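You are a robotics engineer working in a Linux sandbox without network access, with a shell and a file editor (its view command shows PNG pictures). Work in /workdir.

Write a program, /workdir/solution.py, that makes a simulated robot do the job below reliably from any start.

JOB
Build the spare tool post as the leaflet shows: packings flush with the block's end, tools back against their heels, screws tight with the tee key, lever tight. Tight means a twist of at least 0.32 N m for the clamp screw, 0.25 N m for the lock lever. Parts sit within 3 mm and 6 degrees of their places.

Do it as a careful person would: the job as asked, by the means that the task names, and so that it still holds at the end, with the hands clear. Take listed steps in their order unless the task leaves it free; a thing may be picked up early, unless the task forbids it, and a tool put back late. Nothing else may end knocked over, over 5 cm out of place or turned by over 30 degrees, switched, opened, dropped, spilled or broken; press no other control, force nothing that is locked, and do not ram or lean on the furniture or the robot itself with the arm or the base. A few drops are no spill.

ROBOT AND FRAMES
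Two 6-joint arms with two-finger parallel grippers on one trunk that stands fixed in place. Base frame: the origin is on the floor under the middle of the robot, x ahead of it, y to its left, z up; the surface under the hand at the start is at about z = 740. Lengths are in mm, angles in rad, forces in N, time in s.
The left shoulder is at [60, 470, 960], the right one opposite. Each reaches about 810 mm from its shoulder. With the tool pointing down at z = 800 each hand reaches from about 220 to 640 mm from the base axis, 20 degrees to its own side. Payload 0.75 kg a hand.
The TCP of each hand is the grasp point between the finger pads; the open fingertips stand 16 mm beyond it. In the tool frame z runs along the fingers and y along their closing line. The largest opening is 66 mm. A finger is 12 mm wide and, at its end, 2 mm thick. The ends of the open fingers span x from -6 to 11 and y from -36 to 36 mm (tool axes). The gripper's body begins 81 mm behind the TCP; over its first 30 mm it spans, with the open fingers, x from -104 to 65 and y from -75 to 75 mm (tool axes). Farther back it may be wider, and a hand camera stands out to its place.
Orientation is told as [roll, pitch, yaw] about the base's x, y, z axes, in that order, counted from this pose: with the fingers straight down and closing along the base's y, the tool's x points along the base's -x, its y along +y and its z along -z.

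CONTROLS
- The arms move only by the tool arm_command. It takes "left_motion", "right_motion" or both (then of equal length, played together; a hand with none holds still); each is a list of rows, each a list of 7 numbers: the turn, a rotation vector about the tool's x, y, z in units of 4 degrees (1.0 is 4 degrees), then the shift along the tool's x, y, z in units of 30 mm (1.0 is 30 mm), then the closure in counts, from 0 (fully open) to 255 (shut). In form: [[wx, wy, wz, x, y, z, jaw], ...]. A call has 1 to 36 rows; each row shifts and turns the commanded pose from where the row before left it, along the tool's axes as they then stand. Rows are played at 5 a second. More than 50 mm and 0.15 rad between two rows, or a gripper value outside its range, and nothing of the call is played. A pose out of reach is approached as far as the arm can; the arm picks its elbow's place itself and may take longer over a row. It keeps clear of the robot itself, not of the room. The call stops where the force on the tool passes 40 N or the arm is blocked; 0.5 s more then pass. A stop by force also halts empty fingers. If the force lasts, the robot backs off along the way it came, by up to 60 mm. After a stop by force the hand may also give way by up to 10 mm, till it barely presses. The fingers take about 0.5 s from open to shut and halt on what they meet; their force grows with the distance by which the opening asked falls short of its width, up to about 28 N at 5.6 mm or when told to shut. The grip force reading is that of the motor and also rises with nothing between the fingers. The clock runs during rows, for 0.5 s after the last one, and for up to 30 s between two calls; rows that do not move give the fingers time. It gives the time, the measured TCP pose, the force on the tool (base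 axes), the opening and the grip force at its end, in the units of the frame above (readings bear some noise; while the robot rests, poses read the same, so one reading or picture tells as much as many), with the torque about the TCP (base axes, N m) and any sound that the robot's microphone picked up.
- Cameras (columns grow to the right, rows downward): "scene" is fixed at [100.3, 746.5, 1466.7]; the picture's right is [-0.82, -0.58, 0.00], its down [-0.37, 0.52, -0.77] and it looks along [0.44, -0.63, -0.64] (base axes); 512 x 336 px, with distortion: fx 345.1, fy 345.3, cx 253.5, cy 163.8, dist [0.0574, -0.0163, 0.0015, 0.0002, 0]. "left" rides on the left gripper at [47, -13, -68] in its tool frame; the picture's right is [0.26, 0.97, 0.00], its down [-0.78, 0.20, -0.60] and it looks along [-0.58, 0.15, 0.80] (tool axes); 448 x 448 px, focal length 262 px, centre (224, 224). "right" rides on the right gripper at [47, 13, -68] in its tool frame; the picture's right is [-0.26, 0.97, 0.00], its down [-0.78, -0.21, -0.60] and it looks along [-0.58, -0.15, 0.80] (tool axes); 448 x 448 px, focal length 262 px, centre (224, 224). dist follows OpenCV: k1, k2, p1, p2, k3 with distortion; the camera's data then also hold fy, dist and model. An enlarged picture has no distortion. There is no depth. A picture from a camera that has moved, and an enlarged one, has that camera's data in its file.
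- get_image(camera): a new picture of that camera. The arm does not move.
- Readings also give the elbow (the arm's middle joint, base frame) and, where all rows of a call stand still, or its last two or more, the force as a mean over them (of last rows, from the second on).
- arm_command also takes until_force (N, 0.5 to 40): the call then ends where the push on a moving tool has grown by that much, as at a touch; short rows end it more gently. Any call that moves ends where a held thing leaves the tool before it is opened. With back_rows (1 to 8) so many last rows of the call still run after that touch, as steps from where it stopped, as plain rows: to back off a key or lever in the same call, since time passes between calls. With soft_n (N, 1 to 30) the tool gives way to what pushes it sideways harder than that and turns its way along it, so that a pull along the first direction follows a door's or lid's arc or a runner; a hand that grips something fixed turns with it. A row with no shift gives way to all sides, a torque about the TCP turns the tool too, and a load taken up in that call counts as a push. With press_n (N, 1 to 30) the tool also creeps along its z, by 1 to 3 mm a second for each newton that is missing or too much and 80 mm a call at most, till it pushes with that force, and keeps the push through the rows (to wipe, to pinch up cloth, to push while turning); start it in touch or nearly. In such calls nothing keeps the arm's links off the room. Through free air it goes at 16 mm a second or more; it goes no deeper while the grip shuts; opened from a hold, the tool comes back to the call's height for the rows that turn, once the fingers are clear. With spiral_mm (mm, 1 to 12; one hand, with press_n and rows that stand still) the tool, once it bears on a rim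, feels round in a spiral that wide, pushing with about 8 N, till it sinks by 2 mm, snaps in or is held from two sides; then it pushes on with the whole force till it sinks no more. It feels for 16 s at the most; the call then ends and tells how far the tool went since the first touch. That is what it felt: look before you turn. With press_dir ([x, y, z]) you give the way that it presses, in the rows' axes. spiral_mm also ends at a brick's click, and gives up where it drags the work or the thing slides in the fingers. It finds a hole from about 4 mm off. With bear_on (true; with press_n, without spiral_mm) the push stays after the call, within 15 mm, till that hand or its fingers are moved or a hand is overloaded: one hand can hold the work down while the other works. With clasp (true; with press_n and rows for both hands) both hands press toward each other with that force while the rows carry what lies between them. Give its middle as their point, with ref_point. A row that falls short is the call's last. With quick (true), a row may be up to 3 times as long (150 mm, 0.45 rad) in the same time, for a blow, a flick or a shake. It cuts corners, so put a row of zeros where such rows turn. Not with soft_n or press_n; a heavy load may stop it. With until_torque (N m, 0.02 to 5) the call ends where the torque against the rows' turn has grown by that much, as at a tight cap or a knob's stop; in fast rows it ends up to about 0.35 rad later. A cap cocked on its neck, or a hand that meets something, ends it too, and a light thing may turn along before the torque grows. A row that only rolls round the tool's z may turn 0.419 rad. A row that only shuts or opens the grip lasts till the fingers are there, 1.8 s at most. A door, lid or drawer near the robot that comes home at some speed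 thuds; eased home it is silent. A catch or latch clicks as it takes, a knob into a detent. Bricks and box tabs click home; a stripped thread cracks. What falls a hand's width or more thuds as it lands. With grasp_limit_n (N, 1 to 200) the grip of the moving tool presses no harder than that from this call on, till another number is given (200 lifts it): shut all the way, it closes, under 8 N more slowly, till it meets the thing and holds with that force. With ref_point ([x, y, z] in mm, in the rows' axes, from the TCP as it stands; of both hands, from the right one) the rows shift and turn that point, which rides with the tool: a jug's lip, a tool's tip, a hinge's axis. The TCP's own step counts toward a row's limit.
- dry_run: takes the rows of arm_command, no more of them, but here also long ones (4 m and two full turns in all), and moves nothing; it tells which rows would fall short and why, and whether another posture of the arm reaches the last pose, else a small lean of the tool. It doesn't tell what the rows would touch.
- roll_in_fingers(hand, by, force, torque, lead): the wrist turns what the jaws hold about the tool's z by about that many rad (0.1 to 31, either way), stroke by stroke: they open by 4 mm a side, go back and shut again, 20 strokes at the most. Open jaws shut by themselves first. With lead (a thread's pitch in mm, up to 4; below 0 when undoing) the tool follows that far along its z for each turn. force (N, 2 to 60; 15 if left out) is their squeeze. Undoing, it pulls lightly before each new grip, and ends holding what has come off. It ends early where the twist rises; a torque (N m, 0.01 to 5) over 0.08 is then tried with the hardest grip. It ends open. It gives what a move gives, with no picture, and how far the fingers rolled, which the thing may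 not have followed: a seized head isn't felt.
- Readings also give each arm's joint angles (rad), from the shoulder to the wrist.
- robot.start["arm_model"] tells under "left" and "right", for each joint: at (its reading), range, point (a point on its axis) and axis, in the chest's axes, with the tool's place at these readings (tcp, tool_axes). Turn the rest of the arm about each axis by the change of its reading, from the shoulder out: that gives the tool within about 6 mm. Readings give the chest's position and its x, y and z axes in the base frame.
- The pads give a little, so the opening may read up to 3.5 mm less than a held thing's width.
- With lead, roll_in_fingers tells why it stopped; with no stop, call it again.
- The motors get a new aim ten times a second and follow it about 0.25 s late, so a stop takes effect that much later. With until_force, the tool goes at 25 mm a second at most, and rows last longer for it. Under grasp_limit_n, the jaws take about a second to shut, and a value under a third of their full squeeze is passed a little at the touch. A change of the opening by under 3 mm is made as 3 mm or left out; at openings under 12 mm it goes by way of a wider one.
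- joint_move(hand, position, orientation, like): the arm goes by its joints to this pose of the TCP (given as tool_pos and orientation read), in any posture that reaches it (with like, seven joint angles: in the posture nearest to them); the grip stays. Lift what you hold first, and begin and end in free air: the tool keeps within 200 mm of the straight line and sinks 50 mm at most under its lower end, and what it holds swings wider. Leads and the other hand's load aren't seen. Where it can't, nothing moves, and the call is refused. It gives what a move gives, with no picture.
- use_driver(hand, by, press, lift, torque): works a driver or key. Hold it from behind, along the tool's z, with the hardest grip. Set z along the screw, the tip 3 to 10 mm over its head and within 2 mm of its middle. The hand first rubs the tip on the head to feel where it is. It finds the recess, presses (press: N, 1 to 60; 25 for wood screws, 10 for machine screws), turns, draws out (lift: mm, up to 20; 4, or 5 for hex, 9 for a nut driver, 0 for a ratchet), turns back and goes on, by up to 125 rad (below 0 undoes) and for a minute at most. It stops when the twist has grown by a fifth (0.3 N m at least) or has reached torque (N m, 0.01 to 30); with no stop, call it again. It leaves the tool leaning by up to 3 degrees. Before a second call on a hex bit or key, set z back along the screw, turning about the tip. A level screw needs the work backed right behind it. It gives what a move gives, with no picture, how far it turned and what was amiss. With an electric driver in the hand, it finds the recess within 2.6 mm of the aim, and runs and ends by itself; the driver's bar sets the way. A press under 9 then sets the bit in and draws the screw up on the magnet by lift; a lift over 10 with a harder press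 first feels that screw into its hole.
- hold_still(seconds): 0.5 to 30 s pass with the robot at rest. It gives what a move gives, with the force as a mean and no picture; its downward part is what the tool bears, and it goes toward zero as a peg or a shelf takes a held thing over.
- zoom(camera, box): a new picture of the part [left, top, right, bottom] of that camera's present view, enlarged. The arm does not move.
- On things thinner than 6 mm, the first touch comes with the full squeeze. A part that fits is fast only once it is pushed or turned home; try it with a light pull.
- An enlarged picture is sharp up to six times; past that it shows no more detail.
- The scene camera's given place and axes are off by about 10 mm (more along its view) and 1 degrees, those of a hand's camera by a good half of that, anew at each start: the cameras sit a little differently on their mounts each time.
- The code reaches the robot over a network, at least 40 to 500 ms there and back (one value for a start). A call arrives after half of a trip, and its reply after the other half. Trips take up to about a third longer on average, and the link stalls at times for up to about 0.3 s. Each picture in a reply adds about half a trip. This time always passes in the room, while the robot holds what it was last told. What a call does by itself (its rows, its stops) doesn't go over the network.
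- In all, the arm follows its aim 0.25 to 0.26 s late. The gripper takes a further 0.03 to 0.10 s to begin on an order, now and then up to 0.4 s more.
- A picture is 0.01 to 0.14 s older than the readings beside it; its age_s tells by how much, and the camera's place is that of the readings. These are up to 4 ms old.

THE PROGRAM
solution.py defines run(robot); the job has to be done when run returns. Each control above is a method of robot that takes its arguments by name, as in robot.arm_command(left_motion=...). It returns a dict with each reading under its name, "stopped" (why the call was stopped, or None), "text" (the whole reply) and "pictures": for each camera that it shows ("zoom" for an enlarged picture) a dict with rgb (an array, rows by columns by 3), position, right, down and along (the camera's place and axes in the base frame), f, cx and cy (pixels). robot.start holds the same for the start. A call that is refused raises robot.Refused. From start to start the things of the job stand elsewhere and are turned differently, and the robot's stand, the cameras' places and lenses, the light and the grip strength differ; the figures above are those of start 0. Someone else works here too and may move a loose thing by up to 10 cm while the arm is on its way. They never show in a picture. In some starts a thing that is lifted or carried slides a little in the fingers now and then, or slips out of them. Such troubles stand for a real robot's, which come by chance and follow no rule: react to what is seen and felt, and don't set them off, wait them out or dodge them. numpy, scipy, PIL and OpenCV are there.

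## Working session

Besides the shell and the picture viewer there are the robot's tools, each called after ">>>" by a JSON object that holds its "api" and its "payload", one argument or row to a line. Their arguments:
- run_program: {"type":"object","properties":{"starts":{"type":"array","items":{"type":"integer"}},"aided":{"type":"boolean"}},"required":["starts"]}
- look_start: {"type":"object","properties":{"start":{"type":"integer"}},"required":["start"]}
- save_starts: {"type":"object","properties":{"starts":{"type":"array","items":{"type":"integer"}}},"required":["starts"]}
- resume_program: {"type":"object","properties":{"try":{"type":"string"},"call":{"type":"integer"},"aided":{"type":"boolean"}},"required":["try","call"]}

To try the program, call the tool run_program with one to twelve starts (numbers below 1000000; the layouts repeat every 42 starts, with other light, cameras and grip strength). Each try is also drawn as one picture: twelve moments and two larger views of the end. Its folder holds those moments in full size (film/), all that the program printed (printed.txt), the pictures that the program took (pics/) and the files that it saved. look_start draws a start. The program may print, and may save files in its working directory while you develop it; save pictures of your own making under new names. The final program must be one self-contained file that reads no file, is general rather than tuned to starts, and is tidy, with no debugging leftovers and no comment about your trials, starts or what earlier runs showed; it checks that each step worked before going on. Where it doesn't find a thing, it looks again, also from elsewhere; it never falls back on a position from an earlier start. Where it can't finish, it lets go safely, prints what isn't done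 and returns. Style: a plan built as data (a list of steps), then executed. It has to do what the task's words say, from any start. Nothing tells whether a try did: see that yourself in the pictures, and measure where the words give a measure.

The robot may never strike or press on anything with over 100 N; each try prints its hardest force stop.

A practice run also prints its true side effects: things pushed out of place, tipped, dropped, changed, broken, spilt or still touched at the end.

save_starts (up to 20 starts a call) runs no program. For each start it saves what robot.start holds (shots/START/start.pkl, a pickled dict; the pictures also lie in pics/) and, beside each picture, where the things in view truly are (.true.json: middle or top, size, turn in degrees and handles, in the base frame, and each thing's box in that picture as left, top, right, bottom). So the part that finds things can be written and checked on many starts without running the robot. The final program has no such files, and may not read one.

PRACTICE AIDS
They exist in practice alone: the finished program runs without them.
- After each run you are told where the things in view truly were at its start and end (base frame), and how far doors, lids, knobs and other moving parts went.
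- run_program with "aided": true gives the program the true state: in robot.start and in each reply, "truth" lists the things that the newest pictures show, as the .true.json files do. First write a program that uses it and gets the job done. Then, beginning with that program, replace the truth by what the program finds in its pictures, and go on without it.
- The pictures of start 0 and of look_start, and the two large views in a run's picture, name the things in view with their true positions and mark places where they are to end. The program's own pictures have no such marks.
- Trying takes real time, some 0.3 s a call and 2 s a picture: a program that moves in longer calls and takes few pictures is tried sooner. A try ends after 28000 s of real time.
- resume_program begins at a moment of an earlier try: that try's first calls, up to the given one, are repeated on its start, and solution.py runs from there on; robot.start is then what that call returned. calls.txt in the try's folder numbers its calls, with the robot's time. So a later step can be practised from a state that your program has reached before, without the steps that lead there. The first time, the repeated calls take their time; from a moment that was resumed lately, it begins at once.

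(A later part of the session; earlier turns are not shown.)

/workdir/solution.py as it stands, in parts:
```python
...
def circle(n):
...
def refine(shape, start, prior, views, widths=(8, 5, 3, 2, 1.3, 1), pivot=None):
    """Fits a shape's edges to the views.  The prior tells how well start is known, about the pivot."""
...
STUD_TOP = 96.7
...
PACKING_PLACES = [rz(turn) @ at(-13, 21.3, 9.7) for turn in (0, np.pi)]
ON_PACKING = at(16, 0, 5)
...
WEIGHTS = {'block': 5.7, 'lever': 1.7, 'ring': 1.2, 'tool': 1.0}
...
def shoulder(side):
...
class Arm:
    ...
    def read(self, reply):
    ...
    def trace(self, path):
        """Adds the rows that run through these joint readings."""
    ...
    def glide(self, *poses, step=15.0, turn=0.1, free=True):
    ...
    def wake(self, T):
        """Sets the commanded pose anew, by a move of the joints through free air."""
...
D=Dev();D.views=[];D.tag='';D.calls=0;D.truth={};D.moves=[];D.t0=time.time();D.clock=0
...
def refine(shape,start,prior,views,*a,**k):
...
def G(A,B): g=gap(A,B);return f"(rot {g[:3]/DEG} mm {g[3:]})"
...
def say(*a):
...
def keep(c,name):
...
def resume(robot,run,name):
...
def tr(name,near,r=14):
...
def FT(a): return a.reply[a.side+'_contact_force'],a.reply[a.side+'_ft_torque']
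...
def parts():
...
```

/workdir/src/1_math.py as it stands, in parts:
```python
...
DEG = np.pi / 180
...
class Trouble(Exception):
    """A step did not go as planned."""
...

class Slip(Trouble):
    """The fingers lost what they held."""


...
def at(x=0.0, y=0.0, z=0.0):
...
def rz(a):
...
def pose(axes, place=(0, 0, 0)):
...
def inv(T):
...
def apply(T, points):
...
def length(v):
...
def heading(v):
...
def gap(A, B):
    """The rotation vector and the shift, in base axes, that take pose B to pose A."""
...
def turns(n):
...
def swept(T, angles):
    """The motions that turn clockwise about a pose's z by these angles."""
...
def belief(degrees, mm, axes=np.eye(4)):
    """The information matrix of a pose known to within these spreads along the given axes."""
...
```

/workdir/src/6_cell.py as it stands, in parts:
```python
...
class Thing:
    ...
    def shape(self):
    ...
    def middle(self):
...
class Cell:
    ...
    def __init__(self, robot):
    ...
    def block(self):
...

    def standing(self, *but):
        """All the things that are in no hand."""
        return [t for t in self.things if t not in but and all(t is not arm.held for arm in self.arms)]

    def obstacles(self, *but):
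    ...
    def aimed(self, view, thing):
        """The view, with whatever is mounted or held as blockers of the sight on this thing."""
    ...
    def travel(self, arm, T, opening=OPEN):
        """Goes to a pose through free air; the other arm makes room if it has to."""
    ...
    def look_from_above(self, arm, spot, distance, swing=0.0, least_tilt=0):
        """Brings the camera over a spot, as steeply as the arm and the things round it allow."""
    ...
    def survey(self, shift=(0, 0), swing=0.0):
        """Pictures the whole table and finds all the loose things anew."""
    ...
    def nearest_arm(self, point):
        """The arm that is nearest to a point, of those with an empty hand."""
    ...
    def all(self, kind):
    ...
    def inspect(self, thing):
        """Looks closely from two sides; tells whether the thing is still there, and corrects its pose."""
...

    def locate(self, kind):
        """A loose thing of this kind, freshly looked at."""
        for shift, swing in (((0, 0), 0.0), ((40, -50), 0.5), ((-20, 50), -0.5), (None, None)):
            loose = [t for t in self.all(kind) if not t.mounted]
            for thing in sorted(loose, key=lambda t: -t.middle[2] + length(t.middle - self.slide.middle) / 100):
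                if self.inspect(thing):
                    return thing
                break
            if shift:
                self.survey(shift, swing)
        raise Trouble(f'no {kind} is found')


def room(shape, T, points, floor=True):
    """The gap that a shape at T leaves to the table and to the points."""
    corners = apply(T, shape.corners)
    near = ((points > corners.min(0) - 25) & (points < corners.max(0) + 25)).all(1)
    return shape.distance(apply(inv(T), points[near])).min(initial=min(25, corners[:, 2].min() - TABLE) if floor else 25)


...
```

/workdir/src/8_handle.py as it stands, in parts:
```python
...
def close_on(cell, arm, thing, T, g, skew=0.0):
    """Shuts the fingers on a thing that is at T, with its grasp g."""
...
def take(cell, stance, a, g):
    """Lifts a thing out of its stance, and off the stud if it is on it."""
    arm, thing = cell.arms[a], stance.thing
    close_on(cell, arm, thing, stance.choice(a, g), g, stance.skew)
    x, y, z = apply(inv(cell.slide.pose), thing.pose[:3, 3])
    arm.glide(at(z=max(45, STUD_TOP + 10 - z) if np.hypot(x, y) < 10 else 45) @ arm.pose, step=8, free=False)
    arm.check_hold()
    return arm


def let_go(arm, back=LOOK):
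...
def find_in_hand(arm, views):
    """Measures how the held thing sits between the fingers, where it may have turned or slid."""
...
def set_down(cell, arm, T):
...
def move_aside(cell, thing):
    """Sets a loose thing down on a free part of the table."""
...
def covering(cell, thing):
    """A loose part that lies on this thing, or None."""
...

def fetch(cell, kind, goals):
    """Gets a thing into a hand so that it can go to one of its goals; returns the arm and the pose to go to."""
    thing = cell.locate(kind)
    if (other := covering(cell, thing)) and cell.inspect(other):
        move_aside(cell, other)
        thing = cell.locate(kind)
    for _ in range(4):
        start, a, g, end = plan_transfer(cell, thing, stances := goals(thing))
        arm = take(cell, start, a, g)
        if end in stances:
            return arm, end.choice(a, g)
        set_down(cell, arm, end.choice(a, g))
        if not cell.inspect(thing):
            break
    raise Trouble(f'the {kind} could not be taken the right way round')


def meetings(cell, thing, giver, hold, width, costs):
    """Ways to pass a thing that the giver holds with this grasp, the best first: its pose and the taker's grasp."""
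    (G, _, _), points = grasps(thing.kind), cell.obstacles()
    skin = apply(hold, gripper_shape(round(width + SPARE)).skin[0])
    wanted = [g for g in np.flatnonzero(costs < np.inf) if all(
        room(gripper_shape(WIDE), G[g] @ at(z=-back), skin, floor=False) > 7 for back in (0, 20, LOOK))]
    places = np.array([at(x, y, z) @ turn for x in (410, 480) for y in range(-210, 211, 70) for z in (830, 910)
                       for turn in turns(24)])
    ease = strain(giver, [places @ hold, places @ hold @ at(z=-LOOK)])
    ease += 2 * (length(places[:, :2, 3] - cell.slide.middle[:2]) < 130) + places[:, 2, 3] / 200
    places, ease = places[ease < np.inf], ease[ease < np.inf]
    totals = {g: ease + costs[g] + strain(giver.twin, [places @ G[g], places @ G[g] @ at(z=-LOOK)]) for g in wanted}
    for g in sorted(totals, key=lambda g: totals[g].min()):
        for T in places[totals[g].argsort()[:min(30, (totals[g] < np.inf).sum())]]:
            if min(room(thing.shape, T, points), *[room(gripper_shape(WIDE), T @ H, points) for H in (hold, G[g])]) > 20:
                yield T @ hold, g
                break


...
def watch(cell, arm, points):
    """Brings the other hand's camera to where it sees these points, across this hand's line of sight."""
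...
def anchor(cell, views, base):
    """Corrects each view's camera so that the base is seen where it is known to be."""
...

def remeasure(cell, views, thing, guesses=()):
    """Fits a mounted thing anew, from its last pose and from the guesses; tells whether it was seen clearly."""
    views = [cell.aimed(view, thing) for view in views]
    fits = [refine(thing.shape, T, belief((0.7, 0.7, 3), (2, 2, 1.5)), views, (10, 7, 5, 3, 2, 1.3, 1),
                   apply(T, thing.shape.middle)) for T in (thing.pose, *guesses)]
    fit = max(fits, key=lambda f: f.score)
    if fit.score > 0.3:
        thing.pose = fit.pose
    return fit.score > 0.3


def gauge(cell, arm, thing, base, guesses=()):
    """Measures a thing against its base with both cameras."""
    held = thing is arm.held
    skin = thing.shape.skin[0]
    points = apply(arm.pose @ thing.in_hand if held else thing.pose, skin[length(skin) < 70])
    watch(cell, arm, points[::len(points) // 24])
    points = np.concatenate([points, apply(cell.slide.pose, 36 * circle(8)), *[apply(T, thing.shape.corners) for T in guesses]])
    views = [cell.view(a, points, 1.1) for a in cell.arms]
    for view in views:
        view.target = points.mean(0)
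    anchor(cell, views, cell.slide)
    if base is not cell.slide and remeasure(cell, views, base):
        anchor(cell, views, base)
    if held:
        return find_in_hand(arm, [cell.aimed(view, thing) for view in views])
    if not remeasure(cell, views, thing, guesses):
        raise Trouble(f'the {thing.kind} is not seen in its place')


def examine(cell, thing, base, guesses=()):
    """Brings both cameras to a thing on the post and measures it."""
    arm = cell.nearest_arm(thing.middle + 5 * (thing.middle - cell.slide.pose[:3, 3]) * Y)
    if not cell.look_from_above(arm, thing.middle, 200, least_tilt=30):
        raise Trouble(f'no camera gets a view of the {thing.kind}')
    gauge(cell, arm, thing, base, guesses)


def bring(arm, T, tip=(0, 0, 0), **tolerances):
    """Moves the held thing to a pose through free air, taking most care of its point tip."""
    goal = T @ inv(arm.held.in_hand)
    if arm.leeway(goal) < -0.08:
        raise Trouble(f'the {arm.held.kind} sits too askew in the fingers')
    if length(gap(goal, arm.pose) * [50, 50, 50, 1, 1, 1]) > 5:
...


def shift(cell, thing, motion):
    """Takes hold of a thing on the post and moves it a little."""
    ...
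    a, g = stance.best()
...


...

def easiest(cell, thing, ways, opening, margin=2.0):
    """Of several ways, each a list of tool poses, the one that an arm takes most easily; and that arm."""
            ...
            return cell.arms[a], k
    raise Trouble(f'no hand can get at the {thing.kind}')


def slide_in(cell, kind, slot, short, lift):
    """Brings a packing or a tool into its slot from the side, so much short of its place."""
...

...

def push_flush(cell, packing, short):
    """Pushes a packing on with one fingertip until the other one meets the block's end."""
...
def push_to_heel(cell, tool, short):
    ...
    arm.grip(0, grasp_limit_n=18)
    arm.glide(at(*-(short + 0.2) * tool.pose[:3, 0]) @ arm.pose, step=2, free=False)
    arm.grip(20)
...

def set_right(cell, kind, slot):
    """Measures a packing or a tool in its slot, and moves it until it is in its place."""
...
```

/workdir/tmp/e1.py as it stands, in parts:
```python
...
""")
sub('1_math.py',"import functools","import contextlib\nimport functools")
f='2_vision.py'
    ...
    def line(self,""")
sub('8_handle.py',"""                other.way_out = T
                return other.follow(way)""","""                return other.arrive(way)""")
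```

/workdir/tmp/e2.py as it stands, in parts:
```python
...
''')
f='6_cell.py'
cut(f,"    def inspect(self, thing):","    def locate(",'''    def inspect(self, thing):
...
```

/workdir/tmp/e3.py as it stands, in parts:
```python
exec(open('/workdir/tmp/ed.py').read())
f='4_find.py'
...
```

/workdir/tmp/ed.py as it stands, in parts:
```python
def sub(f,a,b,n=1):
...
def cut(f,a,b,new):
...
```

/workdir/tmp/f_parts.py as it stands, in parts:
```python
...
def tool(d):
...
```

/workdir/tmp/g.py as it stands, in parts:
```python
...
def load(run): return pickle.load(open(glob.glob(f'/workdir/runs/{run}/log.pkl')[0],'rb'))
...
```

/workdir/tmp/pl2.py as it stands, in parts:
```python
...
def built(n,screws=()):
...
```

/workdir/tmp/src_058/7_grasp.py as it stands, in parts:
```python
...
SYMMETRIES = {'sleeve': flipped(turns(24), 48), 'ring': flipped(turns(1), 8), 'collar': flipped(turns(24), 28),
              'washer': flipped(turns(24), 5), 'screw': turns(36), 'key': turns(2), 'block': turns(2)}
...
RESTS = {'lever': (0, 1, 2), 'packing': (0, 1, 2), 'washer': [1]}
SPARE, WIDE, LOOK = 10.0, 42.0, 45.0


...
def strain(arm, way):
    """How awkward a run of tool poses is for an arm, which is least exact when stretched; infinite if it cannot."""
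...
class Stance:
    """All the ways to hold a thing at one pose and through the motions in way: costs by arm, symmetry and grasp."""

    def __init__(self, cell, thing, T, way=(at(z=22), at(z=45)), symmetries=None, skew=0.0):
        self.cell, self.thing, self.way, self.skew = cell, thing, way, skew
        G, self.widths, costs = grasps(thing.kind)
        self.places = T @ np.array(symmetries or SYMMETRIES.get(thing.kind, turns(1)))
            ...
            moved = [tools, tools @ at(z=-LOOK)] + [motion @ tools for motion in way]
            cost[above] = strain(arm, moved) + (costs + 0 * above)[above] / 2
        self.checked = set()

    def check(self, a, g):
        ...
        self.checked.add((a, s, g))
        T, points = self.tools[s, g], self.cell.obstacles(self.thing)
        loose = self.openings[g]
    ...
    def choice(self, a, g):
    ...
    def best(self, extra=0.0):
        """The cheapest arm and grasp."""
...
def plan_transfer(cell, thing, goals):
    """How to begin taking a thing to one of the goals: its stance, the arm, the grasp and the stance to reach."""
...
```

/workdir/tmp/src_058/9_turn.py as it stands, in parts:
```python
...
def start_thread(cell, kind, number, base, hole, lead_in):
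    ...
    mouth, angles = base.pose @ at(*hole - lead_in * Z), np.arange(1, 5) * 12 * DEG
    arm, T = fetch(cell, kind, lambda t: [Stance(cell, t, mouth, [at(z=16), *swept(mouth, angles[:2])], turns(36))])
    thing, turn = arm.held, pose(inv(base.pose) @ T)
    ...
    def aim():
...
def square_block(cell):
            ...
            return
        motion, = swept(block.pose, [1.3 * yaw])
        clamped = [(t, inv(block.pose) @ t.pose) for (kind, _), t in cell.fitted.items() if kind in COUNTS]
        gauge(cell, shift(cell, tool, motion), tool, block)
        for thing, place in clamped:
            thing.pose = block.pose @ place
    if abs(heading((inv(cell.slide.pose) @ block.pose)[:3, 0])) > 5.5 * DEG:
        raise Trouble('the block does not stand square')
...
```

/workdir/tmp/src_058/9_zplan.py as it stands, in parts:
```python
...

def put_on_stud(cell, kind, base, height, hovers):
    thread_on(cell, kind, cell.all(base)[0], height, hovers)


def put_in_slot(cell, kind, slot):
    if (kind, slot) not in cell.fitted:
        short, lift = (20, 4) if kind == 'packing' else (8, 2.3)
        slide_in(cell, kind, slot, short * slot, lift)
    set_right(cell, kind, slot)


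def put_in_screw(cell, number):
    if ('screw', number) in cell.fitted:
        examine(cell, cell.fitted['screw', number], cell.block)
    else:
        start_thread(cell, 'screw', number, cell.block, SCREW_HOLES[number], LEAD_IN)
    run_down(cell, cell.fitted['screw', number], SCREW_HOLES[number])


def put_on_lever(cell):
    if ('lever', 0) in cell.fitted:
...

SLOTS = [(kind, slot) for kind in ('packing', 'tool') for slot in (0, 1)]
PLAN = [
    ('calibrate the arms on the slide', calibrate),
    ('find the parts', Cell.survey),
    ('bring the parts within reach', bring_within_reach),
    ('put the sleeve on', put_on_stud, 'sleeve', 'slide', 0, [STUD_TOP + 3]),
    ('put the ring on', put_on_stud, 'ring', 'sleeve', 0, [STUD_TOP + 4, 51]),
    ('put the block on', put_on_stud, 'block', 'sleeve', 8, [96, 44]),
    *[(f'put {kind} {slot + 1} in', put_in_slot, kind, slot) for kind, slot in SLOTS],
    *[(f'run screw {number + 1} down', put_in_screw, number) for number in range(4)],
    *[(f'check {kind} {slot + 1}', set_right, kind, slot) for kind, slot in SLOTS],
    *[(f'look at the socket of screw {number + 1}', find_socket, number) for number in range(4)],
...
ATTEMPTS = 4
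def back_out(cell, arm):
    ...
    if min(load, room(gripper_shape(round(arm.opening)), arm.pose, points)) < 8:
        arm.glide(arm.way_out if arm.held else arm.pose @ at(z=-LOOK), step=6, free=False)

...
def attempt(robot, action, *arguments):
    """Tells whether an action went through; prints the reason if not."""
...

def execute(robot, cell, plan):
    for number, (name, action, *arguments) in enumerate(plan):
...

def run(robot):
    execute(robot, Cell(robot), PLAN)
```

```bash
cd /workdir && cat > tmp/e4.py <<'E'
exec(open('/workdir/tmp/ed.py').read())
sub('1_math.py','''class Slip(Trouble):''','''class Unreachable(Trouble):
    """No hand can get at a thing."""


class Slip(Trouble):''')
f='6_cell.py'
cut(f,"    def locate(self, kind):","def room(",'''
''')
sub(f,"    def standing(self, *but):",'''    def move(self, thing, T):
        """Notes a thing's new pose.  What is fitted into the block goes with the block."""
        if thing.kind == 'block':
            for part in self.fitted.values():
                if part.kind != 'lever':
                    part.pose = T @ inv(thing.pose) @ part.pose
        thing.pose = T

    def unfit(self, thing):
        thing.mounted, self.fitted = False, {place: t for place, t in self.fitted.items() if t is not thing}

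    def on_stud(self, thing):
        return length((thing.pose - self.slide.pose)[:2, 3]) < 10

    def standing(self, *but):''')
f='7_grasp.py'
sub(f,"""    def __init__(self, cell, thing, T, way=(at(z=22), at(z=45)), symmetries=None, skew=0.0):
        self.cell, self.thing, self.way, self.skew = cell, thing, way, skew
""","""    def __init__(self, cell, thing, T, way=LIFT, symmetries=None, skew=0.0, riders=()):
        self.cell, self.thing, self.way, self.skew, self.riders = cell, thing, way, skew, riders
""")
sub(f,"""            cost[above] = strain(arm, moved) + (costs + 0 * above)[above] / 2
""","""            cost[above] = strain(arm, moved) + (costs + 0 * above)[above] / 2
            cost += 25 * (way is LIFT and WEIGHTS.get(thing.kind, 0) * length((T[:3, 3] - shoulder(arm.side))[:2]) > MOMENT)
""")
sub(f,"SPARE, WIDE, LOOK = 10.0, 42.0, 45.0","SPARE, WIDE, LOOK = 10.0, 42.0, 45.0\nLIFT, MOMENT = (at(z=22), at(z=45)), 3500")
sub(f,"self.cell.obstacles(self.thing)","self.cell.obstacles(self.thing, *self.riders)")
sub(f,"raise Trouble(f'no hand can get at","raise Unreachable(f'no hand can get at")
f='8_handle.py'
sub(f,"""    x, y, z = apply(inv(cell.slide.pose), thing.pose[:3, 3])
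    arm.glide(at(z=max(45, STUD_TOP + 10 - z) if np.hypot(x, y) < 10 else 45) @ arm.pose, step=8, free=False)
""","""    threaded = cell.slide.pose[2, 3] + STUD_TOP - apply(thing.pose, thing.shape.corners)[:, 2].min()
    arm.way_out = at(z=max(45, cell.on_stud(thing) * (threaded + 10))) @ arm.pose
    arm.glide(arm.way_out, step=8, free=False)
""")
cut(f,"def fetch(cell, kind, goals):","def meetings(",'''def is_there(cell, thing):
    """Looks closely at a loose thing, on the table or on the post, and corrects its pose."""
    if thing.middle[2] < cell.slide.pose[2, 3] or length((thing.middle - cell.slide.pose[:3, 3])[:2]) > 80:
        return cell.inspect(thing)
    fallen = [pose(thing.pose, apply(cell.slide.pose, z * Z)) for z in range(0, 97, 6) if cell.on_stud(thing)]
    with contextlib.suppress(Missing):
        examine(cell, thing, cell.slide, fallen)
        return True
    return False


def locate(cell, kind):
    """A loose thing of this kind, freshly looked at."""
    for shift, swing in (((0, 0), 0.0), ((40, -50), 0.5), ((-20, 50), -0.5), (None, None)):
        loose = [t for t in cell.all(kind) if not t.mounted]
        thing = min(loose, key=lambda t: length(t.middle - cell.slide.middle) / 100 - t.middle[2], default=None)
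        if thing and is_there(cell, thing):
            return thing
        if shift:
            cell.survey(shift, swing)
    raise Trouble(f'no {kind} is found')


def fetch(cell, thing, goals):
    """Gets a thing into a hand so that it can go to one of its goals; returns the arm and the pose to go to."""
    if (other := covering(cell, thing)) and cell.inspect(other):
        move_aside(cell, other)
        thing = locate(cell, thing.kind)
    for _ in range(4):
        start, a, g, end = plan_transfer(cell, thing, stances := goals(thing))
        arm = take(cell, start, a, g)
        if end in stances:
            return arm, end.choice(a, g)
        set_down(cell, arm, end.choice(a, g))
        if not cell.inspect(thing):
            break
    raise Trouble(f'the {thing.kind} could not be taken the right way round')


''')
sub('1_math.py','''class Slip(Trouble):''','''class Missing(Trouble):
    """A thing is not seen where it should be."""


class Slip(Trouble):''')
cut(f,"def remeasure(","def bring(",'''def remeasure(cell, views, thing, guesses=()):
    """Fits a mounted thing anew, from its last pose and from the guesses; tells whether it was seen clearly."""
    views = [cell.aimed(view, thing) for view in views]
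    fits = [refine(thing.shape, T, belief((0.7, 0.7, 3), (2, 2, 1.5)), views, (10, 7, 5, 3, 2, 1.3, 1),
                   apply(T, thing.shape.middle)) for T in (thing.pose, *guesses)]
    fit = max(fits, key=lambda f: f.score)
    if fit.score > 0.4:
        cell.move(thing, fit.pose)
    return fit.score > 0.4


def gauge(cell, arm, thing, base, guesses=()):
    """Measures a thing against its base with both cameras, and returns their views."""
    held = thing is arm.held
    skin = thing.shape.skin[0]
    points = apply(arm.pose @ thing.in_hand if held else thing.pose, skin[length(skin) < 70])
    watch(cell, arm, points[::len(points) // 24])
    points = np.concatenate([points, apply(cell.slide.pose, 36 * circle(8)), *[apply(T, thing.shape.corners) for T in guesses]])
    views = [cell.view(a, points, 1.1) for a in cell.arms]
    for view in views:
        view.target = points.mean(0)
    anchor(cell, views, cell.slide)
    if base is not cell.slide and remeasure(cell, views, base):
        anchor(cell, views, base)
    if held:
        find_in_hand(arm, [cell.aimed(view, thing) for view in views])
    elif not remeasure(cell, views, thing, guesses):
        raise Missing(f'the {thing.kind} is not seen in its place')
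    return views


def examine(cell, thing, base, guesses=()):
    """Brings both cameras to a thing on the post and measures it.  If it is gone, it no longer counts as fitted."""
    arm = cell.nearest_arm(thing.middle + 5 * (thing.middle - cell.slide.pose[:3, 3]) * Y)
    for swing in (0, 0.5, -0.5):
        if cell.look_from_above(arm, thing.middle, 200, swing, 30):
            with contextlib.suppress(Missing):
                return gauge(cell, arm, thing, base, guesses)
    cell.unfit(thing)
    raise Missing(f'the {thing.kind} is not on the post')


''')
cut(f,"def shift(","def easiest(",'''def shift(cell, thing, motion, riders=()):
    """Takes hold of a thing on the post and moves it a little, with whatever rides on it."""
    stance = Stance(cell, thing, thing.pose, [motion], turns(1), riders=riders)
    a, g = stance.best(np.where(stance.widths < 10 * len(riders), np.inf, 0))
    arm = cell.arms[a]
    close_on(cell, arm, thing, thing.pose, g)
    arm.glide(motion @ arm.pose, step=2, free=False)
    let_go(arm)
    return arm


def feel_in(arm, T):
    """Presses the held thing toward a pose, in growing circles; tells whether it has sunk there."""
    for offsets in ([0 * X], 2.5 * circle(8), 4 * circle(10), 5.5 * circle(12)):
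        arm.glide(*[at(*offset) @ T @ inv(arm.held.in_hand) for offset in offsets], step=3, free=False)
        say('   entry', gap(T, arm.pose @ arm.held.in_hand)[3:], FT(arm)[0])
        if (arm.pose @ arm.held.in_hand)[2, 3] < T[2, 3] + 5:
            return True
    return False


def line_up(cell, arm, base, aim, slack):
    """Brings the held thing to the pose aim(), by what the cameras show."""
    for _ in range(4):
        gauge(cell, arm, arm.held, base)
        off = gap(aim(), arm.held.pose)
        bring(arm, aim(), height=0.8)
        say('   lined', arm.held.kind, off[:3] / DEG, off[3:], 'left', gap(aim(), arm.pose @ arm.held.in_hand)[3:])
        if (abs(off) < np.multiply(slack, [DEG] * 3 + [1] * 3)).all():
            return


def thread_on(cell, thing, base, seat, hovers):
    """Lowers a part over the stud onto its seat, lining it up at each of the hovering heights."""
    arm, seat = fetch(cell, thing, lambda t: [Stance(cell, t, seat, [at(z=h) for h in (hovers[-1] / 2, *hovers)])])
    thing, seat[:2, 3] = arm.held, base.pose[:2, 3]
    cell.travel(arm, at(z=hovers[0] + 6) @ seat @ inv(thing.in_hand))
    for hover, below in zip(hovers, [*hovers[1:], 0]):
        for _ in range(3):
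            line_up(cell, arm, cell.slide, lambda: at(z=hover) @ seat, (3, 3, 3, 3, 3, 20))
            if feel_in(arm, at(z=hover - 12) @ seat):
                break
        else:
            raise Trouble(f'the {thing.kind} does not go on')
        arm.glide(at(z=below + 2 * (below > 0)) @ seat @ inv(thing.in_hand), step=6, free=False)
    gauge(cell, arm, thing, cell.slide)
    say('   seated', G(thing.pose, seat), FT(arm)[0])
    if thing.pose[2, 3] > seat[2, 3] + 4:
        wiggle = [at(z=-4) @ seat @ rz(turn * DEG) @ inv(thing.in_hand) for turn in (0, 5, -5, 10, -10, 0)]
        arm.glide(*wiggle, step=3, turn=0.04, free=False)
    let_go(arm)
    gauge(cell, arm, thing, cell.slide, [seat])
    say('   released', G(thing.pose, seat), tr(thing.kind, thing.middle))
    return thing


''')
sub(f,"    raise Trouble(f'no hand can get at the {thing.kind}')","    raise Unreachable(f'no hand can get at the {thing.kind}')")
cut(f,"def slide_in(","def push_flush(",'''def place_in_slot(cell, kind, slot):
    """Where a packing belongs, or a tool against the heel of its packing: x is toward the tool's tip, y outward."""
    place = cell.block.pose @ PACKING_PLACES[slot]
    if kind == 'packing':
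        return place
    return place @ at(apply(inv(place), cell.fitted['packing', slot].pose[:3, 3])[0]) @ ON_PACKING


def slide_in(cell, kind, slot, entry, end, lift):
    """Brings a packing or a tool into its slot from the side.  It enters, and ends, so far ahead of its place."""
    def seat(x, y, z):
        return place_in_slot(cell, kind, slot) @ at(x, y, z)

    outward = [at(y=y * (1, -1)[slot]) for y in (13, 26)]
    arm, _ = fetch(cell, locate(cell, kind), lambda t: [Stance(cell, t, seat(entry, 0, lift), outward)])
    thing = arm.held
    cell.travel(arm, seat(entry, 28, lift + 3) @ inv(thing.in_hand))
    for _ in range(3):
        line_up(cell, arm, cell.block, lambda: seat(entry, 17, lift), (3, 1.2, 2, 3, 20, 2))
        arm.glide(seat(entry, 1, lift) @ inv(thing.in_hand), step=3, free=False)
        views = gauge(cell, arm, thing, cell.block)
        if kind == 'tool' and not remeasure(cell, views, cell.fitted['packing', slot]):
            break
        say('   inside', G(thing.pose, seat(entry, 1, lift)))
        if length(gap(seat(entry, 1, lift), thing.pose)[3:]) < 4:
            bring(arm, seat(end, 0.2, lift / 2), tries=3, free=False)
            arm.glide(seat(end, 0.2, -0.7) @ inv(thing.in_hand), step=2, free=False)
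            thing.mounted, cell.fitted[kind, slot] = True, thing
            return let_go(arm)
        arm.glide(at(y=(1, -1)[slot] * 12) @ arm.pose, step=3, free=False)
    raise Trouble(f'the {kind} does not go into its slot')


''')
sub(f,"    arm.glide(at(*-(short + 0.2) * tool.pose[:3, 0]) @ arm.pose, step=2, free=False)","    short = apply(inv(place_in_slot(cell, 'tool', 1)), tool.pose[:3, 3])[0]\n    arm.glide(at(*-short * tool.pose[:3, 0]) @ arm.pose, step=2, free=False)")
cut(f,"def set_right(",None,'''def misplacement(cell, kind, slot):
    """How far a part lies ahead of its place in a slot, how far outward and how it is turned; and the worst of these."""
    turn, ahead, outward = gap(inv(place_in_slot(cell, kind, slot)) @ cell.fitted[kind, slot].pose, np.eye(4))[2:5]
    ahead = max(ahead, 0) if kind == 'tool' else ahead
    say('   off', kind, slot, np.array([ahead, outward, turn / DEG]), parts())
    return ahead, outward, turn, max(abs(ahead), 0.75 * abs(outward), abs(turn) / (2.3 * DEG))


def set_right(cell, slot, slack):
    """Measures the packing and the tool in a slot, and moves them until they are in their places."""
    things = [cell.fitted[kind, slot] for kind in ('tool', 'packing') if (kind, slot) in cell.fitted]
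    views = examine(cell, things[0], cell.block)
    for _ in range(5):
        if len(things) > 1 and not remeasure(cell, views, things[1]):
            examine(cell, things[1], cell.block)
        thing = next((t for t in things if misplacement(cell, t.kind, slot)[3] > slack), None)
        if thing is None:
            return
        (ahead, outward, turn, worst), place = misplacement(cell, thing.kind, slot), place_in_slot(cell, thing.kind, slot)
        try:
            if slot == 1 and ahead > slack and thing is things[0]:
                arm = (push_to_heel if thing.kind == 'tool' else push_flush)(cell, thing, ahead)
            else:
                arm = shift(cell, thing, place @ inv(place @ at(ahead, outward) @ rz(turn)), things[:things.index(thing)])
        except Unreachable:
            if worst < 2.9:
                return
            raise
        place = place_in_slot(cell, things[0].kind, slot)
        views = gauge(cell, arm, things[0], cell.block, [place @ at(x * np.sign(ahead)) for x in np.arange(0, abs(ahead), 3)])
        slack += 0.3
    raise Trouble('the parts in the slot do not come to their places')
''')
f='9_turn.py'
sub(f,"fetch(cell, kind, lambda t: [Stance(cell, t, mouth,","fetch(cell, locate(cell, kind), lambda t: [Stance(cell, t, mouth,")
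sub(f,"cell.locate(","locate(cell, ",0)
cut(f,"        motion, = swept(block.pose","    if abs(heading(","""        motion, = swept(block.pose, [1.3 * yaw])
        arm, T = shift(cell, tool, motion, [cell.fitted['packing', 0]]), tool.pose
        tool.pose = place
        cell.move(block, block.pose @ rz(-yaw))
        gauge(cell, arm, tool, block)
""")
sub(f,"""        motion, = swept(block.pose, [1.3 * yaw])
        arm, T = shift(cell, tool, motion, [cell.fitted['packing', 0]]), tool.pose
        tool.pose = place
""","""        before = tool.pose
        arm = shift(cell, tool, *swept(block.pose, [1.3 * yaw]), [cell.fitted['packing', 0]])
        tool.pose = before
""")
f='9_zplan.py'
cut(f,"def put_on_stud(","def put_in_screw(",'''def put_on_stud(cell, kind, base, height, hovers):
    seat, thing = cell.slide.pose @ at(z=height), locate(cell, kind)
    for _ in range(3):
        thing.pose = thing.pose @ max(SYMMETRIES[kind], key=lambda turn: np.trace((thing.pose @ turn)[:3, :3]))
        if length(gap(thing.pose, seat) * [0, 0, 25, 1, 1, 1]) < 4:
            thing.mounted = True
            return
        thing = thread_on(cell, thing, cell.all(base)[0], seat, hovers)
    raise Trouble(f'the {kind} is not on its seat')


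def put_in_slot(cell, kind, slot):
    if kind == 'tool' and ('tool', slot) not in cell.fitted:
        put_in_slot(cell, 'packing', slot)
    if (kind, slot) not in cell.fitted:
        slide_in(cell, kind, slot, *ENTRIES[kind, slot])
    set_right(cell, slot, 1.1)


''')
cut(f,"SLOTS = [","PLAN = [","""ENTRIES = {('packing', 0): (0, 0, 4), ('packing', 1): (20, 20, 4), ('tool', 0): (2.8, -0.4, 2.3), ('tool', 1): (8, 8, 2.3)}
""")
sub(f,"put_in_slot, kind, slot) for kind, slot in SLOTS]","put_in_slot, kind, slot) for kind, slot in ENTRIES]")
sub(f,"    *[(f'check {kind} {slot + 1}', set_right, kind, slot) for kind, slot in SLOTS],","    *[(f'check slot {slot + 1}', set_right, slot, 1.9) for slot in (0, 1)],")
sub(f,"        arm.glide(arm.way_out if arm.held else arm.pose @ at(z=-LOOK), step=6, free=False)",
"""        way_out = at(z=LOOK) @ arm.pose if arm.way_out is None else arm.way_out
        arm.glide(way_out if arm.held else arm.pose @ at(z=-LOOK), step=6, free=False)""")
cut(f,"def execute(","def run(",'''def release(cell):
    for arm in cell.arms:
        if arm.held:
            arm.rows = []
            let_go(arm)


def execute(robot, cell, plan):
    for number, (name, action, *arguments) in enumerate(plan):
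        say('#####', name)
        for tries_left in reversed(range(ATTEMPTS)):
            if attempt(robot, action, cell, *arguments):
                break
            if not any(attempt(robot, recover, cell, tries_left > 0) for _ in range(3)):
                attempt(robot, release, cell)
                attempt(robot, recover, cell, False)
        else:
            print('Not done:', '; '.join(step[0] for step in plan[number:]))
            return
        keep(cell, PLAN.index(plan[number]))
    print('The tool post is built.')


''')
E
python tmp/e4.py && cat > exp/r.py <<'E'
def experiment(robot):
    c=resume(robot,RUN,STATE)
    k=next(i for i,s in enumerate(PLAN) if s[0]==FROM)
    for a in c.arms:
        p=a.pose;t=D.clock;a.wake(a.pose);say('resync',G(a.pose,p),D.clock-t,a.lead*1000)
    execute(robot,c,PLAN[k:])
E
cat > R <<'E'
#!/bin/bash
# R run state 'first step'
cd /workdir; echo "RUN,STATE,FROM='$1','$2','$3'" > exp/cfg.py; ./build.sh exp/cfg.py exp/r.py; python tmp/undef.py solution.py; python -c "
import pickle;print('call',pickle.load(open('/workdir/runs/$1/state_$2.pkl','rb'))['call'])"
E
chmod +x R; ./R 058_start10 21 'tighten screw 1'
```

```text
2496 solution.py
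unused T in swept
unused u in paints
unused v in paints
unused points in best_shift
unused corners in both_fingers
unused opening in both_fingers
unused points in guesses
unused weights in guesses
unused middle in confirm
unused views in turned_to_hole
unused step in line
unused turn in line
unused but in standing
unused rise in free_way
unused floor in free_way
unused errors in residuals
unused slide in residuals
unused centre in calibrate
unused swing in calibrate
unused tilt in calibrate
unused roll in calibrate
unused distance in calibrate
unused kind in all
unused height in flipped
unused lies in resting_poses
unused short in push_flush
unused tilt in push_flush
unused H in push_to_heel
unused z in plan_strokes
unused azimuths in crank
unused as_held in lay_down
unused ix in state_of
unused c in lambda
unused r in lambda
unused c in lambda
unused a in lambda
unused r in lambda
unused c in lambda
unused a in lambda
unused t in lambda
unused b in lambda
unused c in shots
unused pt in shots
unused r in shots
unused name in tr
unused near in tr
unused r in tr
unused near in ktr
unused n in parts
never used: {'sys', 'shots', 'os', 'run', 'put_in_screw', 'tighten'}
call 1043
```

>>> {"api": "resume_program", "payload": {
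  "try": "058_start10",
  "call": 1043,
  "aided": true
}}

```text
start 10: the program ran to its end; ended at 3666 s after 608 calls; force stops 0; side effects: none; picture: runs/060_start10/film.png
truly, at the start (base frame, mm): bronze pivot sleeve middle [333.0, -15.0, 764.0], turned -115.0 degrees; seating ring middle [590.0, 133.0, 744.0], turned 29.0 degrees; slotted tool block middle [469.0, 221.0, 761.0], turned 24.0 degrees; heeled packing middle [281.0, 448.0, 748.0], turned 68.0 degrees; green lathe tool middle [478.0, 519.0, 746.0], turned 7.0 degrees; heeled packing middle [371.0, 395.0, 758.0], turned 107.0 degrees; green lathe tool middle [327.0, 238.0, 746.0], turned 98.0 degrees; tall post collar middle [595.0, 13.0, 754.0], turned -141.0 degrees; brass thrust washer middle [559.0, -164.0, 762.0], turned -61.0 degrees; clamp screw middle [356.0, -126.0, 745.0], turned -107.0 degrees; clamp screw middle [393.0, -179.0, 745.0], turned 176.0 degrees; clamp screw middle [475.0, -201.0, 745.0], turned -119.0 degrees; clamp screw middle [416.0, -309.0, 745.0], turned -149.0 degrees; lock lever middle [693.0, -170.0, 751.0], turned -102.0 degrees; screw block middle [350.0, -280.0, 751.0], turned -90.0 degrees; red tee key middle [537.0, -321.0, 799.0], turned -109.0 degrees
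truly, at the end (base frame, mm): bronze pivot sleeve middle [460.0, 29.0, 818.0], turned -19.0 degrees; seating ring middle [460.0, 29.0, 798.0], turned -94.0 degrees; slotted tool block middle [460.0, 29.0, 823.0], turned 86.0 degrees; heeled packing middle [472.0, 6.0, 820.0], turned 87.0 degrees; green lathe tool middle [456.0, 8.0, 823.0], turned 84.0 degrees; heeled packing middle [447.0, 54.0, 820.0], turned -78.0 degrees; green lathe tool middle [464.0, 58.0, 823.0], turned -77.0 degrees; tall post collar middle [460.0, 30.0, 858.0], turned -143.0 degrees; clamp screw middle [448.0, 51.0, 844.0], turned 119.0 degrees; clamp screw middle [445.0, 9.0, 844.0], turned -112.0 degrees; clamp screw middle [476.0, 49.0, 844.0], turned 123.0 degrees; clamp screw middle [472.0, 7.0, 844.0], turned -68.0 degrees; lock lever middle [479.0, 12.0, 899.0], turned -134.0 degrees; packing rest middle [331.0, 386.0, 747.0], turned -71.0 degrees; red tee key middle [537.0, -322.0, 799.0], turned -107.0 degrees; screw block middle [350.0, -280.0, 751.0], turned -90.0 degrees
the right wrist would have to swing round
the right wrist would have to swing round
the right wrist would have to swing round
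the lever is not in the fingers
the lever is not in the fingers
the lever is not in the fingers
the lever is not in the fingers
Not done: tighten the lever; take the hands away
```

```bash
cd /workdir; W=200 ./L 060_start10 | grep -v "wrench\|crank [0-9]" | cut -c1-200 | head -150
```

```text
/workdir/runs/060_start10
1044 2374s resync (rot [0.54 0.36 -0.29] mm [-0.83 0.55 -3.69]) 2374.5 [0.04 31.26 -12.74 1.55 13.66 -5.08]
1045 2375s resync (rot [-0.26 0.81 -0.1] mm [-0.46 0.26 -2.62]) 0.900000000000091 [5.42 26.29 -8.18 -1.87 8.19 3.17]
1045 2375s ##### tighten screw 1
1045 2375s spans [114.59 95.]
1049 2384s inspect key True [544.7 -312.6 745.2 | 0.4 -0.1 72.8] (rot [0.22 0.27 0.08] mm [0.2 0.25 -0.43])
1063 2413s take key right skew 0 moved (rot [0.4 0.2 0.08] mm [1.15 0.71 0.78]) opening 4.6 of 6 tilt 69 score 0.69
1084 2469s (rot [-0.21 0.69 1.21] mm [-0.12 -2.94 7.57]) block[460, 29, 823]y87t0 screw[447, 51, 844]y147t0 e key[448, 49, 922]y-2t1
1091 2482s peck [0. 0. 0.] [0.4 0.67 3.65] (rot [0.04 0.01 -0.14] mm [-0.61 -0.18 -6.56])
1106 2510s ##### tighten screw 2
1106 2510s spans [114.59 95.]
1111 2522s (rot [-1.38 -1.07 -2.01] mm [2.34 -0.9 11.53]) block[460, 30, 823]y88t0 screw[445, 9, 844]y-64t0 e key[446, 9, 924]y-35t2
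1115 2530s peck [0. 0. 0.] [-0.15 0.16 3.42] (rot [-0.53 -0.54 -0.07] mm [1.61 -2.81 -0.97])
1116 2534s peck [0. 0. 0.] [-0.15 0.16 3.42] (rot [-0.49 -0.23 -0.11] mm [0.72 -3.52 -0.53])
1119 2538s (rot [0.7 0.91 -0.52] mm [-3.26 -0.6 12.68]) block[460, 30, 823]y88t0 screw[445, 9, 844]y-64t0 e key[442, 7, 926]y-33t1
1126 2551s peck [1.2 0. 0.] [0.14 0.75 2.5] (rot [-0.33 -0.33 0.11] mm [1.12 -0.95 -5.07])
1143 2583s ##### tighten screw 3
1143 2583s spans [114.59 95.]
1147 2593s (rot [-0.59 -0.64 3.21] mm [-0.5 -0.55 12.89]) block[460, 29, 823]y86t0 screw[476, 49, 844]y147t0 e key[474, 48, 925]y-1t1
1152 2603s peck [0. 0. 0.] [0.1 0.38 2.17] (rot [0.01 -0.42 -0.17] mm [1.13 -0.91 -4.87])
1165 2627s ##### tighten screw 4
1165 2627s spans [114.59 95.]
1168 2631s (rot [0.08 -0.16 0.19] mm [0.33 1.83 8.87]) block[460, 29, 823]y86t0 e key[472, 8, 921]y-14t1
1175 2644s peck [0. 0. 0.] [-0.63 -0.72 2.62] (rot [0.07 -0.22 -0.17] mm [1.04 -0.24 -4.38])
1190 2672s ##### put the key back
1194 2681s inspect key block True [544.7 -313.1 739.6 | 0.1 -1.0 -107.9] (rot [-0.92 0.2 0.25] mm [0.12 -0.61 -0.3])
1205 2713s stand [543.9 -316.0 739.5 | 0.3 -0.7 -108.1] [544.2 -315.4 739.6 | 0.1 -1.0 -107.9] [468.0 -339.2 793.6 | -0.2 -0.6 72.0] block[460, 29, 823]y86t0 screw[447, 51, 844]y119t0 screw[444, 9, 84
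1209 2721s peck [0. 0. 0.] [-0.06 0.22 2.41] (rot [0.32 -0.09 -0.22] mm [0.43 0.96 -4.53])
1210 2724s down (rot [0.16 -0.04 -0.04] mm [0.66 0.67 -0.12])
1212 2728s ##### square the block
1216 2737s yaw -3.9987779469906855 (86.0, 0, [[-12.5, 21.2], [13.6, -22.1], [4.5, 21.4], [-2.5, -21.2]])
1232 2764s yaw -3.8535113510057433 (86.0, 0, [[-13.6, 22.1], [13.6, -22.1], [3.3, 24.3], [-2.5, -21.2]])
1243 2780s yaw -3.1806300653523834 (87.0, 0, [[-13.2, 23.3], [14.1, -21.3], [3.6, 27.2], [-2.9, -21.2]])
1256 2800s ##### put the collar on
1260 2811s inspect collar True [386.0 567.7 738.5 | -0.3 0.2 -0.0] (rot [-0.37 -0.09 -105.] mm [1.75 -0.29 -1.5])
1268 2829s take collar left skew 0 moved (rot [-0.86 0.52 0.02] mm [0.01 0.22 -1.38]) opening 23.1 of 24 tilt 37 score 0.88
1279 2856s lined collar [0.15 0.32 -0.74] [-3.33 -2.3 -5.74] left [-2.04 -1.32 0.13]
1286 2865s lined collar [-0.85 0.07 -0.46] [-1.9 -1.42 -0.02] left [-1. 0.66 -1.49]
1287 2868s entry [0.38 0.48 0.74] [-0.2, -1.0, -2.8]
1291 2873s seated (rot [2.19 0.62 0.06] mm [-0.16 0.34 2.53]) [-5.7, 4.7, -1.2]
1295 2877s released (rot [-0.3 0.1 0.] mm [-0.18 0.42 1.3]) ([460.0, 30.0, 858.0], -139.0, 0)
1295 2877s ##### put the washer on
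1300 2890s inspect washer True [565.0 -154.5 759.8 | 0.2 0.8 -0.1] (rot [0.21 0.85 -0.12] mm [0.15 0.54 -0.31])
1310 2917s take washer right skew 0 moved (rot [-1.8 0.84 0.37] mm [0.33 -1.03 -0.35]) opening 26.6 of 28 tilt 36 score 0.78
1321 2947s lined washer [-0.88 5.51 0.38] [-0.41 0.06 -7.41] left [0.44 0.43 -0.09]
1328 2956s lined washer [-1.05 -0.57 0.14] [1.28 0.69 0.62] left [-0.13 -1.13 0.94]
1329 2958s entry [-0.35 -0.48 -6.73] [-1.0, -2.7, 1.8]
1330 2962s entry [-1. -0.06 -6.15] [-7.4, -7.2, 0.8]
1331 2966s entry [-1.44 -0.01 -6.29] [-0.2, 2.4, 3.8]
1332 2970s entry [-4.84 -0.8 -6.4] [3.9, 5.4, 2.2]
1337 2975s lined washer [2.52 -1.48 -0.28] [-4.34 -0.54 4.85] left [0.02 0.38 0.37]
1342 2986s lined washer [3.6 -1.38 0.21] [0.19 0.31 -1.15] left [0.16 -0.04 0.19]
1348 2993s lined washer [-0.33 1.99 0.25] [-1. 0.11 -0.75] left [-0.11 0.52 0.2]
1349 2995s entry [-1.6 -1.67 -9.65] [1.9, 1.1, 1.6]
1350 2999s entry [-2.97 0.36 -7.56] [-1.7, -1.8, 3.8]
1351 3003s entry [-0.81 1.75 -1.72] [-2.1, -2.3, -1.7]
1354 3004s seated (rot [-0.65 4.51 0.03] mm [0.17 0.84 0.85]) [0.9, 1.3, 3.0]
1358 3009s released (rot [-0.51 1.2 -0.03] mm [-0.03 0.34 0.57]) ([460.0, 30.0, 874.0], -90.0, 0)
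1358 3009s ##### run the lever down
1363 3024s inspect lever True [682.4 -128.2 755.5 | -90.3 9.9 -101.8] (rot [0.9 0.13 -0.2] mm [0.37 -0.86 0.93])
1373 3056s take lever right skew 28 moved (rot [-0.23 -0.26 0.17] mm [0.59 -0.94 -1.61]) opening 29.1 of 30.0 tilt 46 score 0.66
1380 3079s set_down [390.0 -526.6 754.8 | -90.0 9.0 -0.0]
1384 3087s inspect lever True [391.3 -512.9 753.1 | -89.9 8.4 -1.8] (rot [0.13 -0.61 -1.79] mm [1.27 13.65 -1.69])
1393 3111s take lever right skew 0 moved (rot [-0.95 -0.83 -0.4] mm [0.33 -1.71 -0.45]) opening 29.5 of 30.0 tilt 24 score 0.62
1397 3122s over [-1.74 -0.17 -0.62] [2.53 2.13 -16.46]
1405 3134s over [-0.34 0.06 -0.49] [-0.25 -0.84 -1.69]
1410 3140s in (rot [-0.33 1.74 1.21] mm [-0.08 -0.93 -4.08])
   TB put_on_lever,start_thread,glide,follow,trace Trouble: the right wrist would have to swing round
1422 3174s inspect lever True [393.5 -526.8 753.9 | -90.7 8.8 0.7] (rot [-0.77 0.4 1.27] mm [0.52 0.41 -1.11])
1431 3199s take lever right skew 0 moved (rot [-0.4 -1.26 -0.23] mm [0.53 -1.46 -1.23]) opening 29.4 of 30.0 tilt 25 score 0.60
1435 3211s over [-1.22 0.03 -0.13] [2.88 0.45 -19.55]
1443 3222s over [-1.08 -0.6 -0.68] [0.3 0.63 -1.45]
1455 3240s in (rot [-1.26 1.37 0.68] mm [-0.28 -0.77 -3.81])
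   TB put_on_lever,start_thread,glide,follow,trace Trouble: the right wrist would have to swing round
1467 3275s inspect lever True [394.5 -524.9 753.7 | -90.8 8.4 1.2] (rot [-1. 0.23 1.49] mm [1.17 0.51 0.21])
1476 3300s take lever right skew 0 moved (rot [-0.43 -1.22 -0.11] mm [0.4 -1.63 -0.91]) opening 29.4 of 30.0 tilt 25 score 0.62
1480 3312s over [-2.32 0.69 -1.56] [1.97 -1.85 -22.44]
1488 3323s over [1.08 -0.7 -0.42] [-1.17 1.14 -0.11]
1498 3338s in (rot [-1.02 1.66 0.6] mm [-0.12 -0.81 -4.26])
   TB put_on_lever,start_thread,glide,follow,trace Trouble: the right wrist would have to swing round
1512 3377s inspect lever True [391.9 -526.7 752.2 | -90.6 8.0 1.4] (rot [-0.52 -0.39 1.6] mm [0.77 0.52 -1.59])
1528 3413s take lever right skew 0 moved (rot [-0.62 -0.95 0.19] mm [0.48 -2.27 -0.03]) opening 29.4 of 30.0 tilt 25 score 0.62
1532 3424s over [-3.12 0.29 -1.04] [2.7 -0.84 -25.57]
1540 3436s over [-0.36 0.46 -0.55] [0.04 -0.2 -0.65]
1548 3447s in (rot [-1.17 0.42 -0.18] mm [0.22 -0.77 -4.65])
1553 3454s started (rot [-0.71 0.55 -23.34] mm [-0.11 -0.24 -4.55]) ([486.0, 24.0, 908.0], -104.0, 0)
1583 3528s cranked [0.2 -0.4 83.5 | 0.1 0.9 -14.7] ([486.0, 24.0, 899.0], -104.0, 0)
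1583 3528s ##### tighten the lever
1594 3552s pull 8 0.11 (rot [-0.62 0.13 0.64] mm [-0.11 1.08 0.52]) [-1.8, 1.9, -0.2] [-0.07, 0.0, 0.06] 9.7
1595 3554s pull 16 0.24 (rot [-0.74 0.8 1.23] mm [-0.22 0.6 0.82]) [1.7, -2.5, -0.3] [0.14, 0.26, 0.3] 9.7
1596 3556s pull 24 0.48 (rot [-0.78 0.73 1.94] mm [2.24 3.43 0.29]) [0.6, 2.2, -1.0] [-0.2, 0.08, 0.39] 10.8
1597 3557s pull 28 0.53 (rot [-0.49 0.94 2.22] mm [3.55 4.68 -0.7]) [-0.4, 5.2, -1.2] [-0.23, -0.07, 0.35] 10.9
1598 3559s pull 32 0.49 (rot [-0.53 0.79 2.77] mm [4.91 6.01 -1.05]) [4.2, -0.2, -1.4] [0.08, 0.4, 0.4] 11.4
1599 3561s pull 36 0.54 (rot [-0.5 0.89 2.6] mm [5.66 6.5 -1.]) [3.5, 0.4, -4.2] [-0.02, 0.22, 0.44] 11.8
1600 3563s pull 40 0.55 (rot [-0.59 0.93 2.82] mm [6.6 7.02 -1.2]) [0.2, 2.1, -3.3] [-0.17, 0.03, 0.47] 12.1
1601 3565s pull 44 0.74 (rot [-0.65 1.02 3.28] mm [7.56 7.49 -1.35]) [3.1, 1.8, -4.3] [-0.14, 0.09, 0.6] 12.7
1602 3566s pull 48 0.65 (rot [-0.47 0.58 3.44] mm [9.44 8.71 -1.55]) [5.0, 2.4, 0.4] [0.06, 0.44, 0.44] 13.5
1603 3568s pull 52 0.71 (rot [-0.51 1.06 3.85] mm [10.59 9.85 -1.28]) [8.1, -1.9, -2.3] [-0.11, 0.27, 0.55] 14.3
1604 3570s pull 56 0.66 (rot [-0.51 0.99 4.13] mm [12.29 11.02 -1.38]) [12.9, -4.2, -1.9] [0.07, 0.4, 0.44] 15.3
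1605 3572s pull 60 0.59 (rot [-0.39 0.89 4.53] mm [13.93 11.68 -1.53]) [17.7, -8.7, -0.3] [0.15, 0.49, 0.37] 16.2
1606 3574s pull 64 0.9 (rot [-0.43 0.66 5.18] mm [15.52 12.31 -1.39]) [15.7, -8.7, -2.0] [0.1, 0.29, 0.72] 17.2
   TB tighten_lever,check_hold Slip: the lever is not in the fingers
   TB tighten_lever,close_on,check_hold Slip: the lever is not in the fingers
   TB tighten_lever,close_on,check_hold Slip: the lever is not in the fingers
   TB tighten_lever,close_on,check_hold Slip: the lever is not in the fingers
1651 3666s real 3722 cpu 85
```

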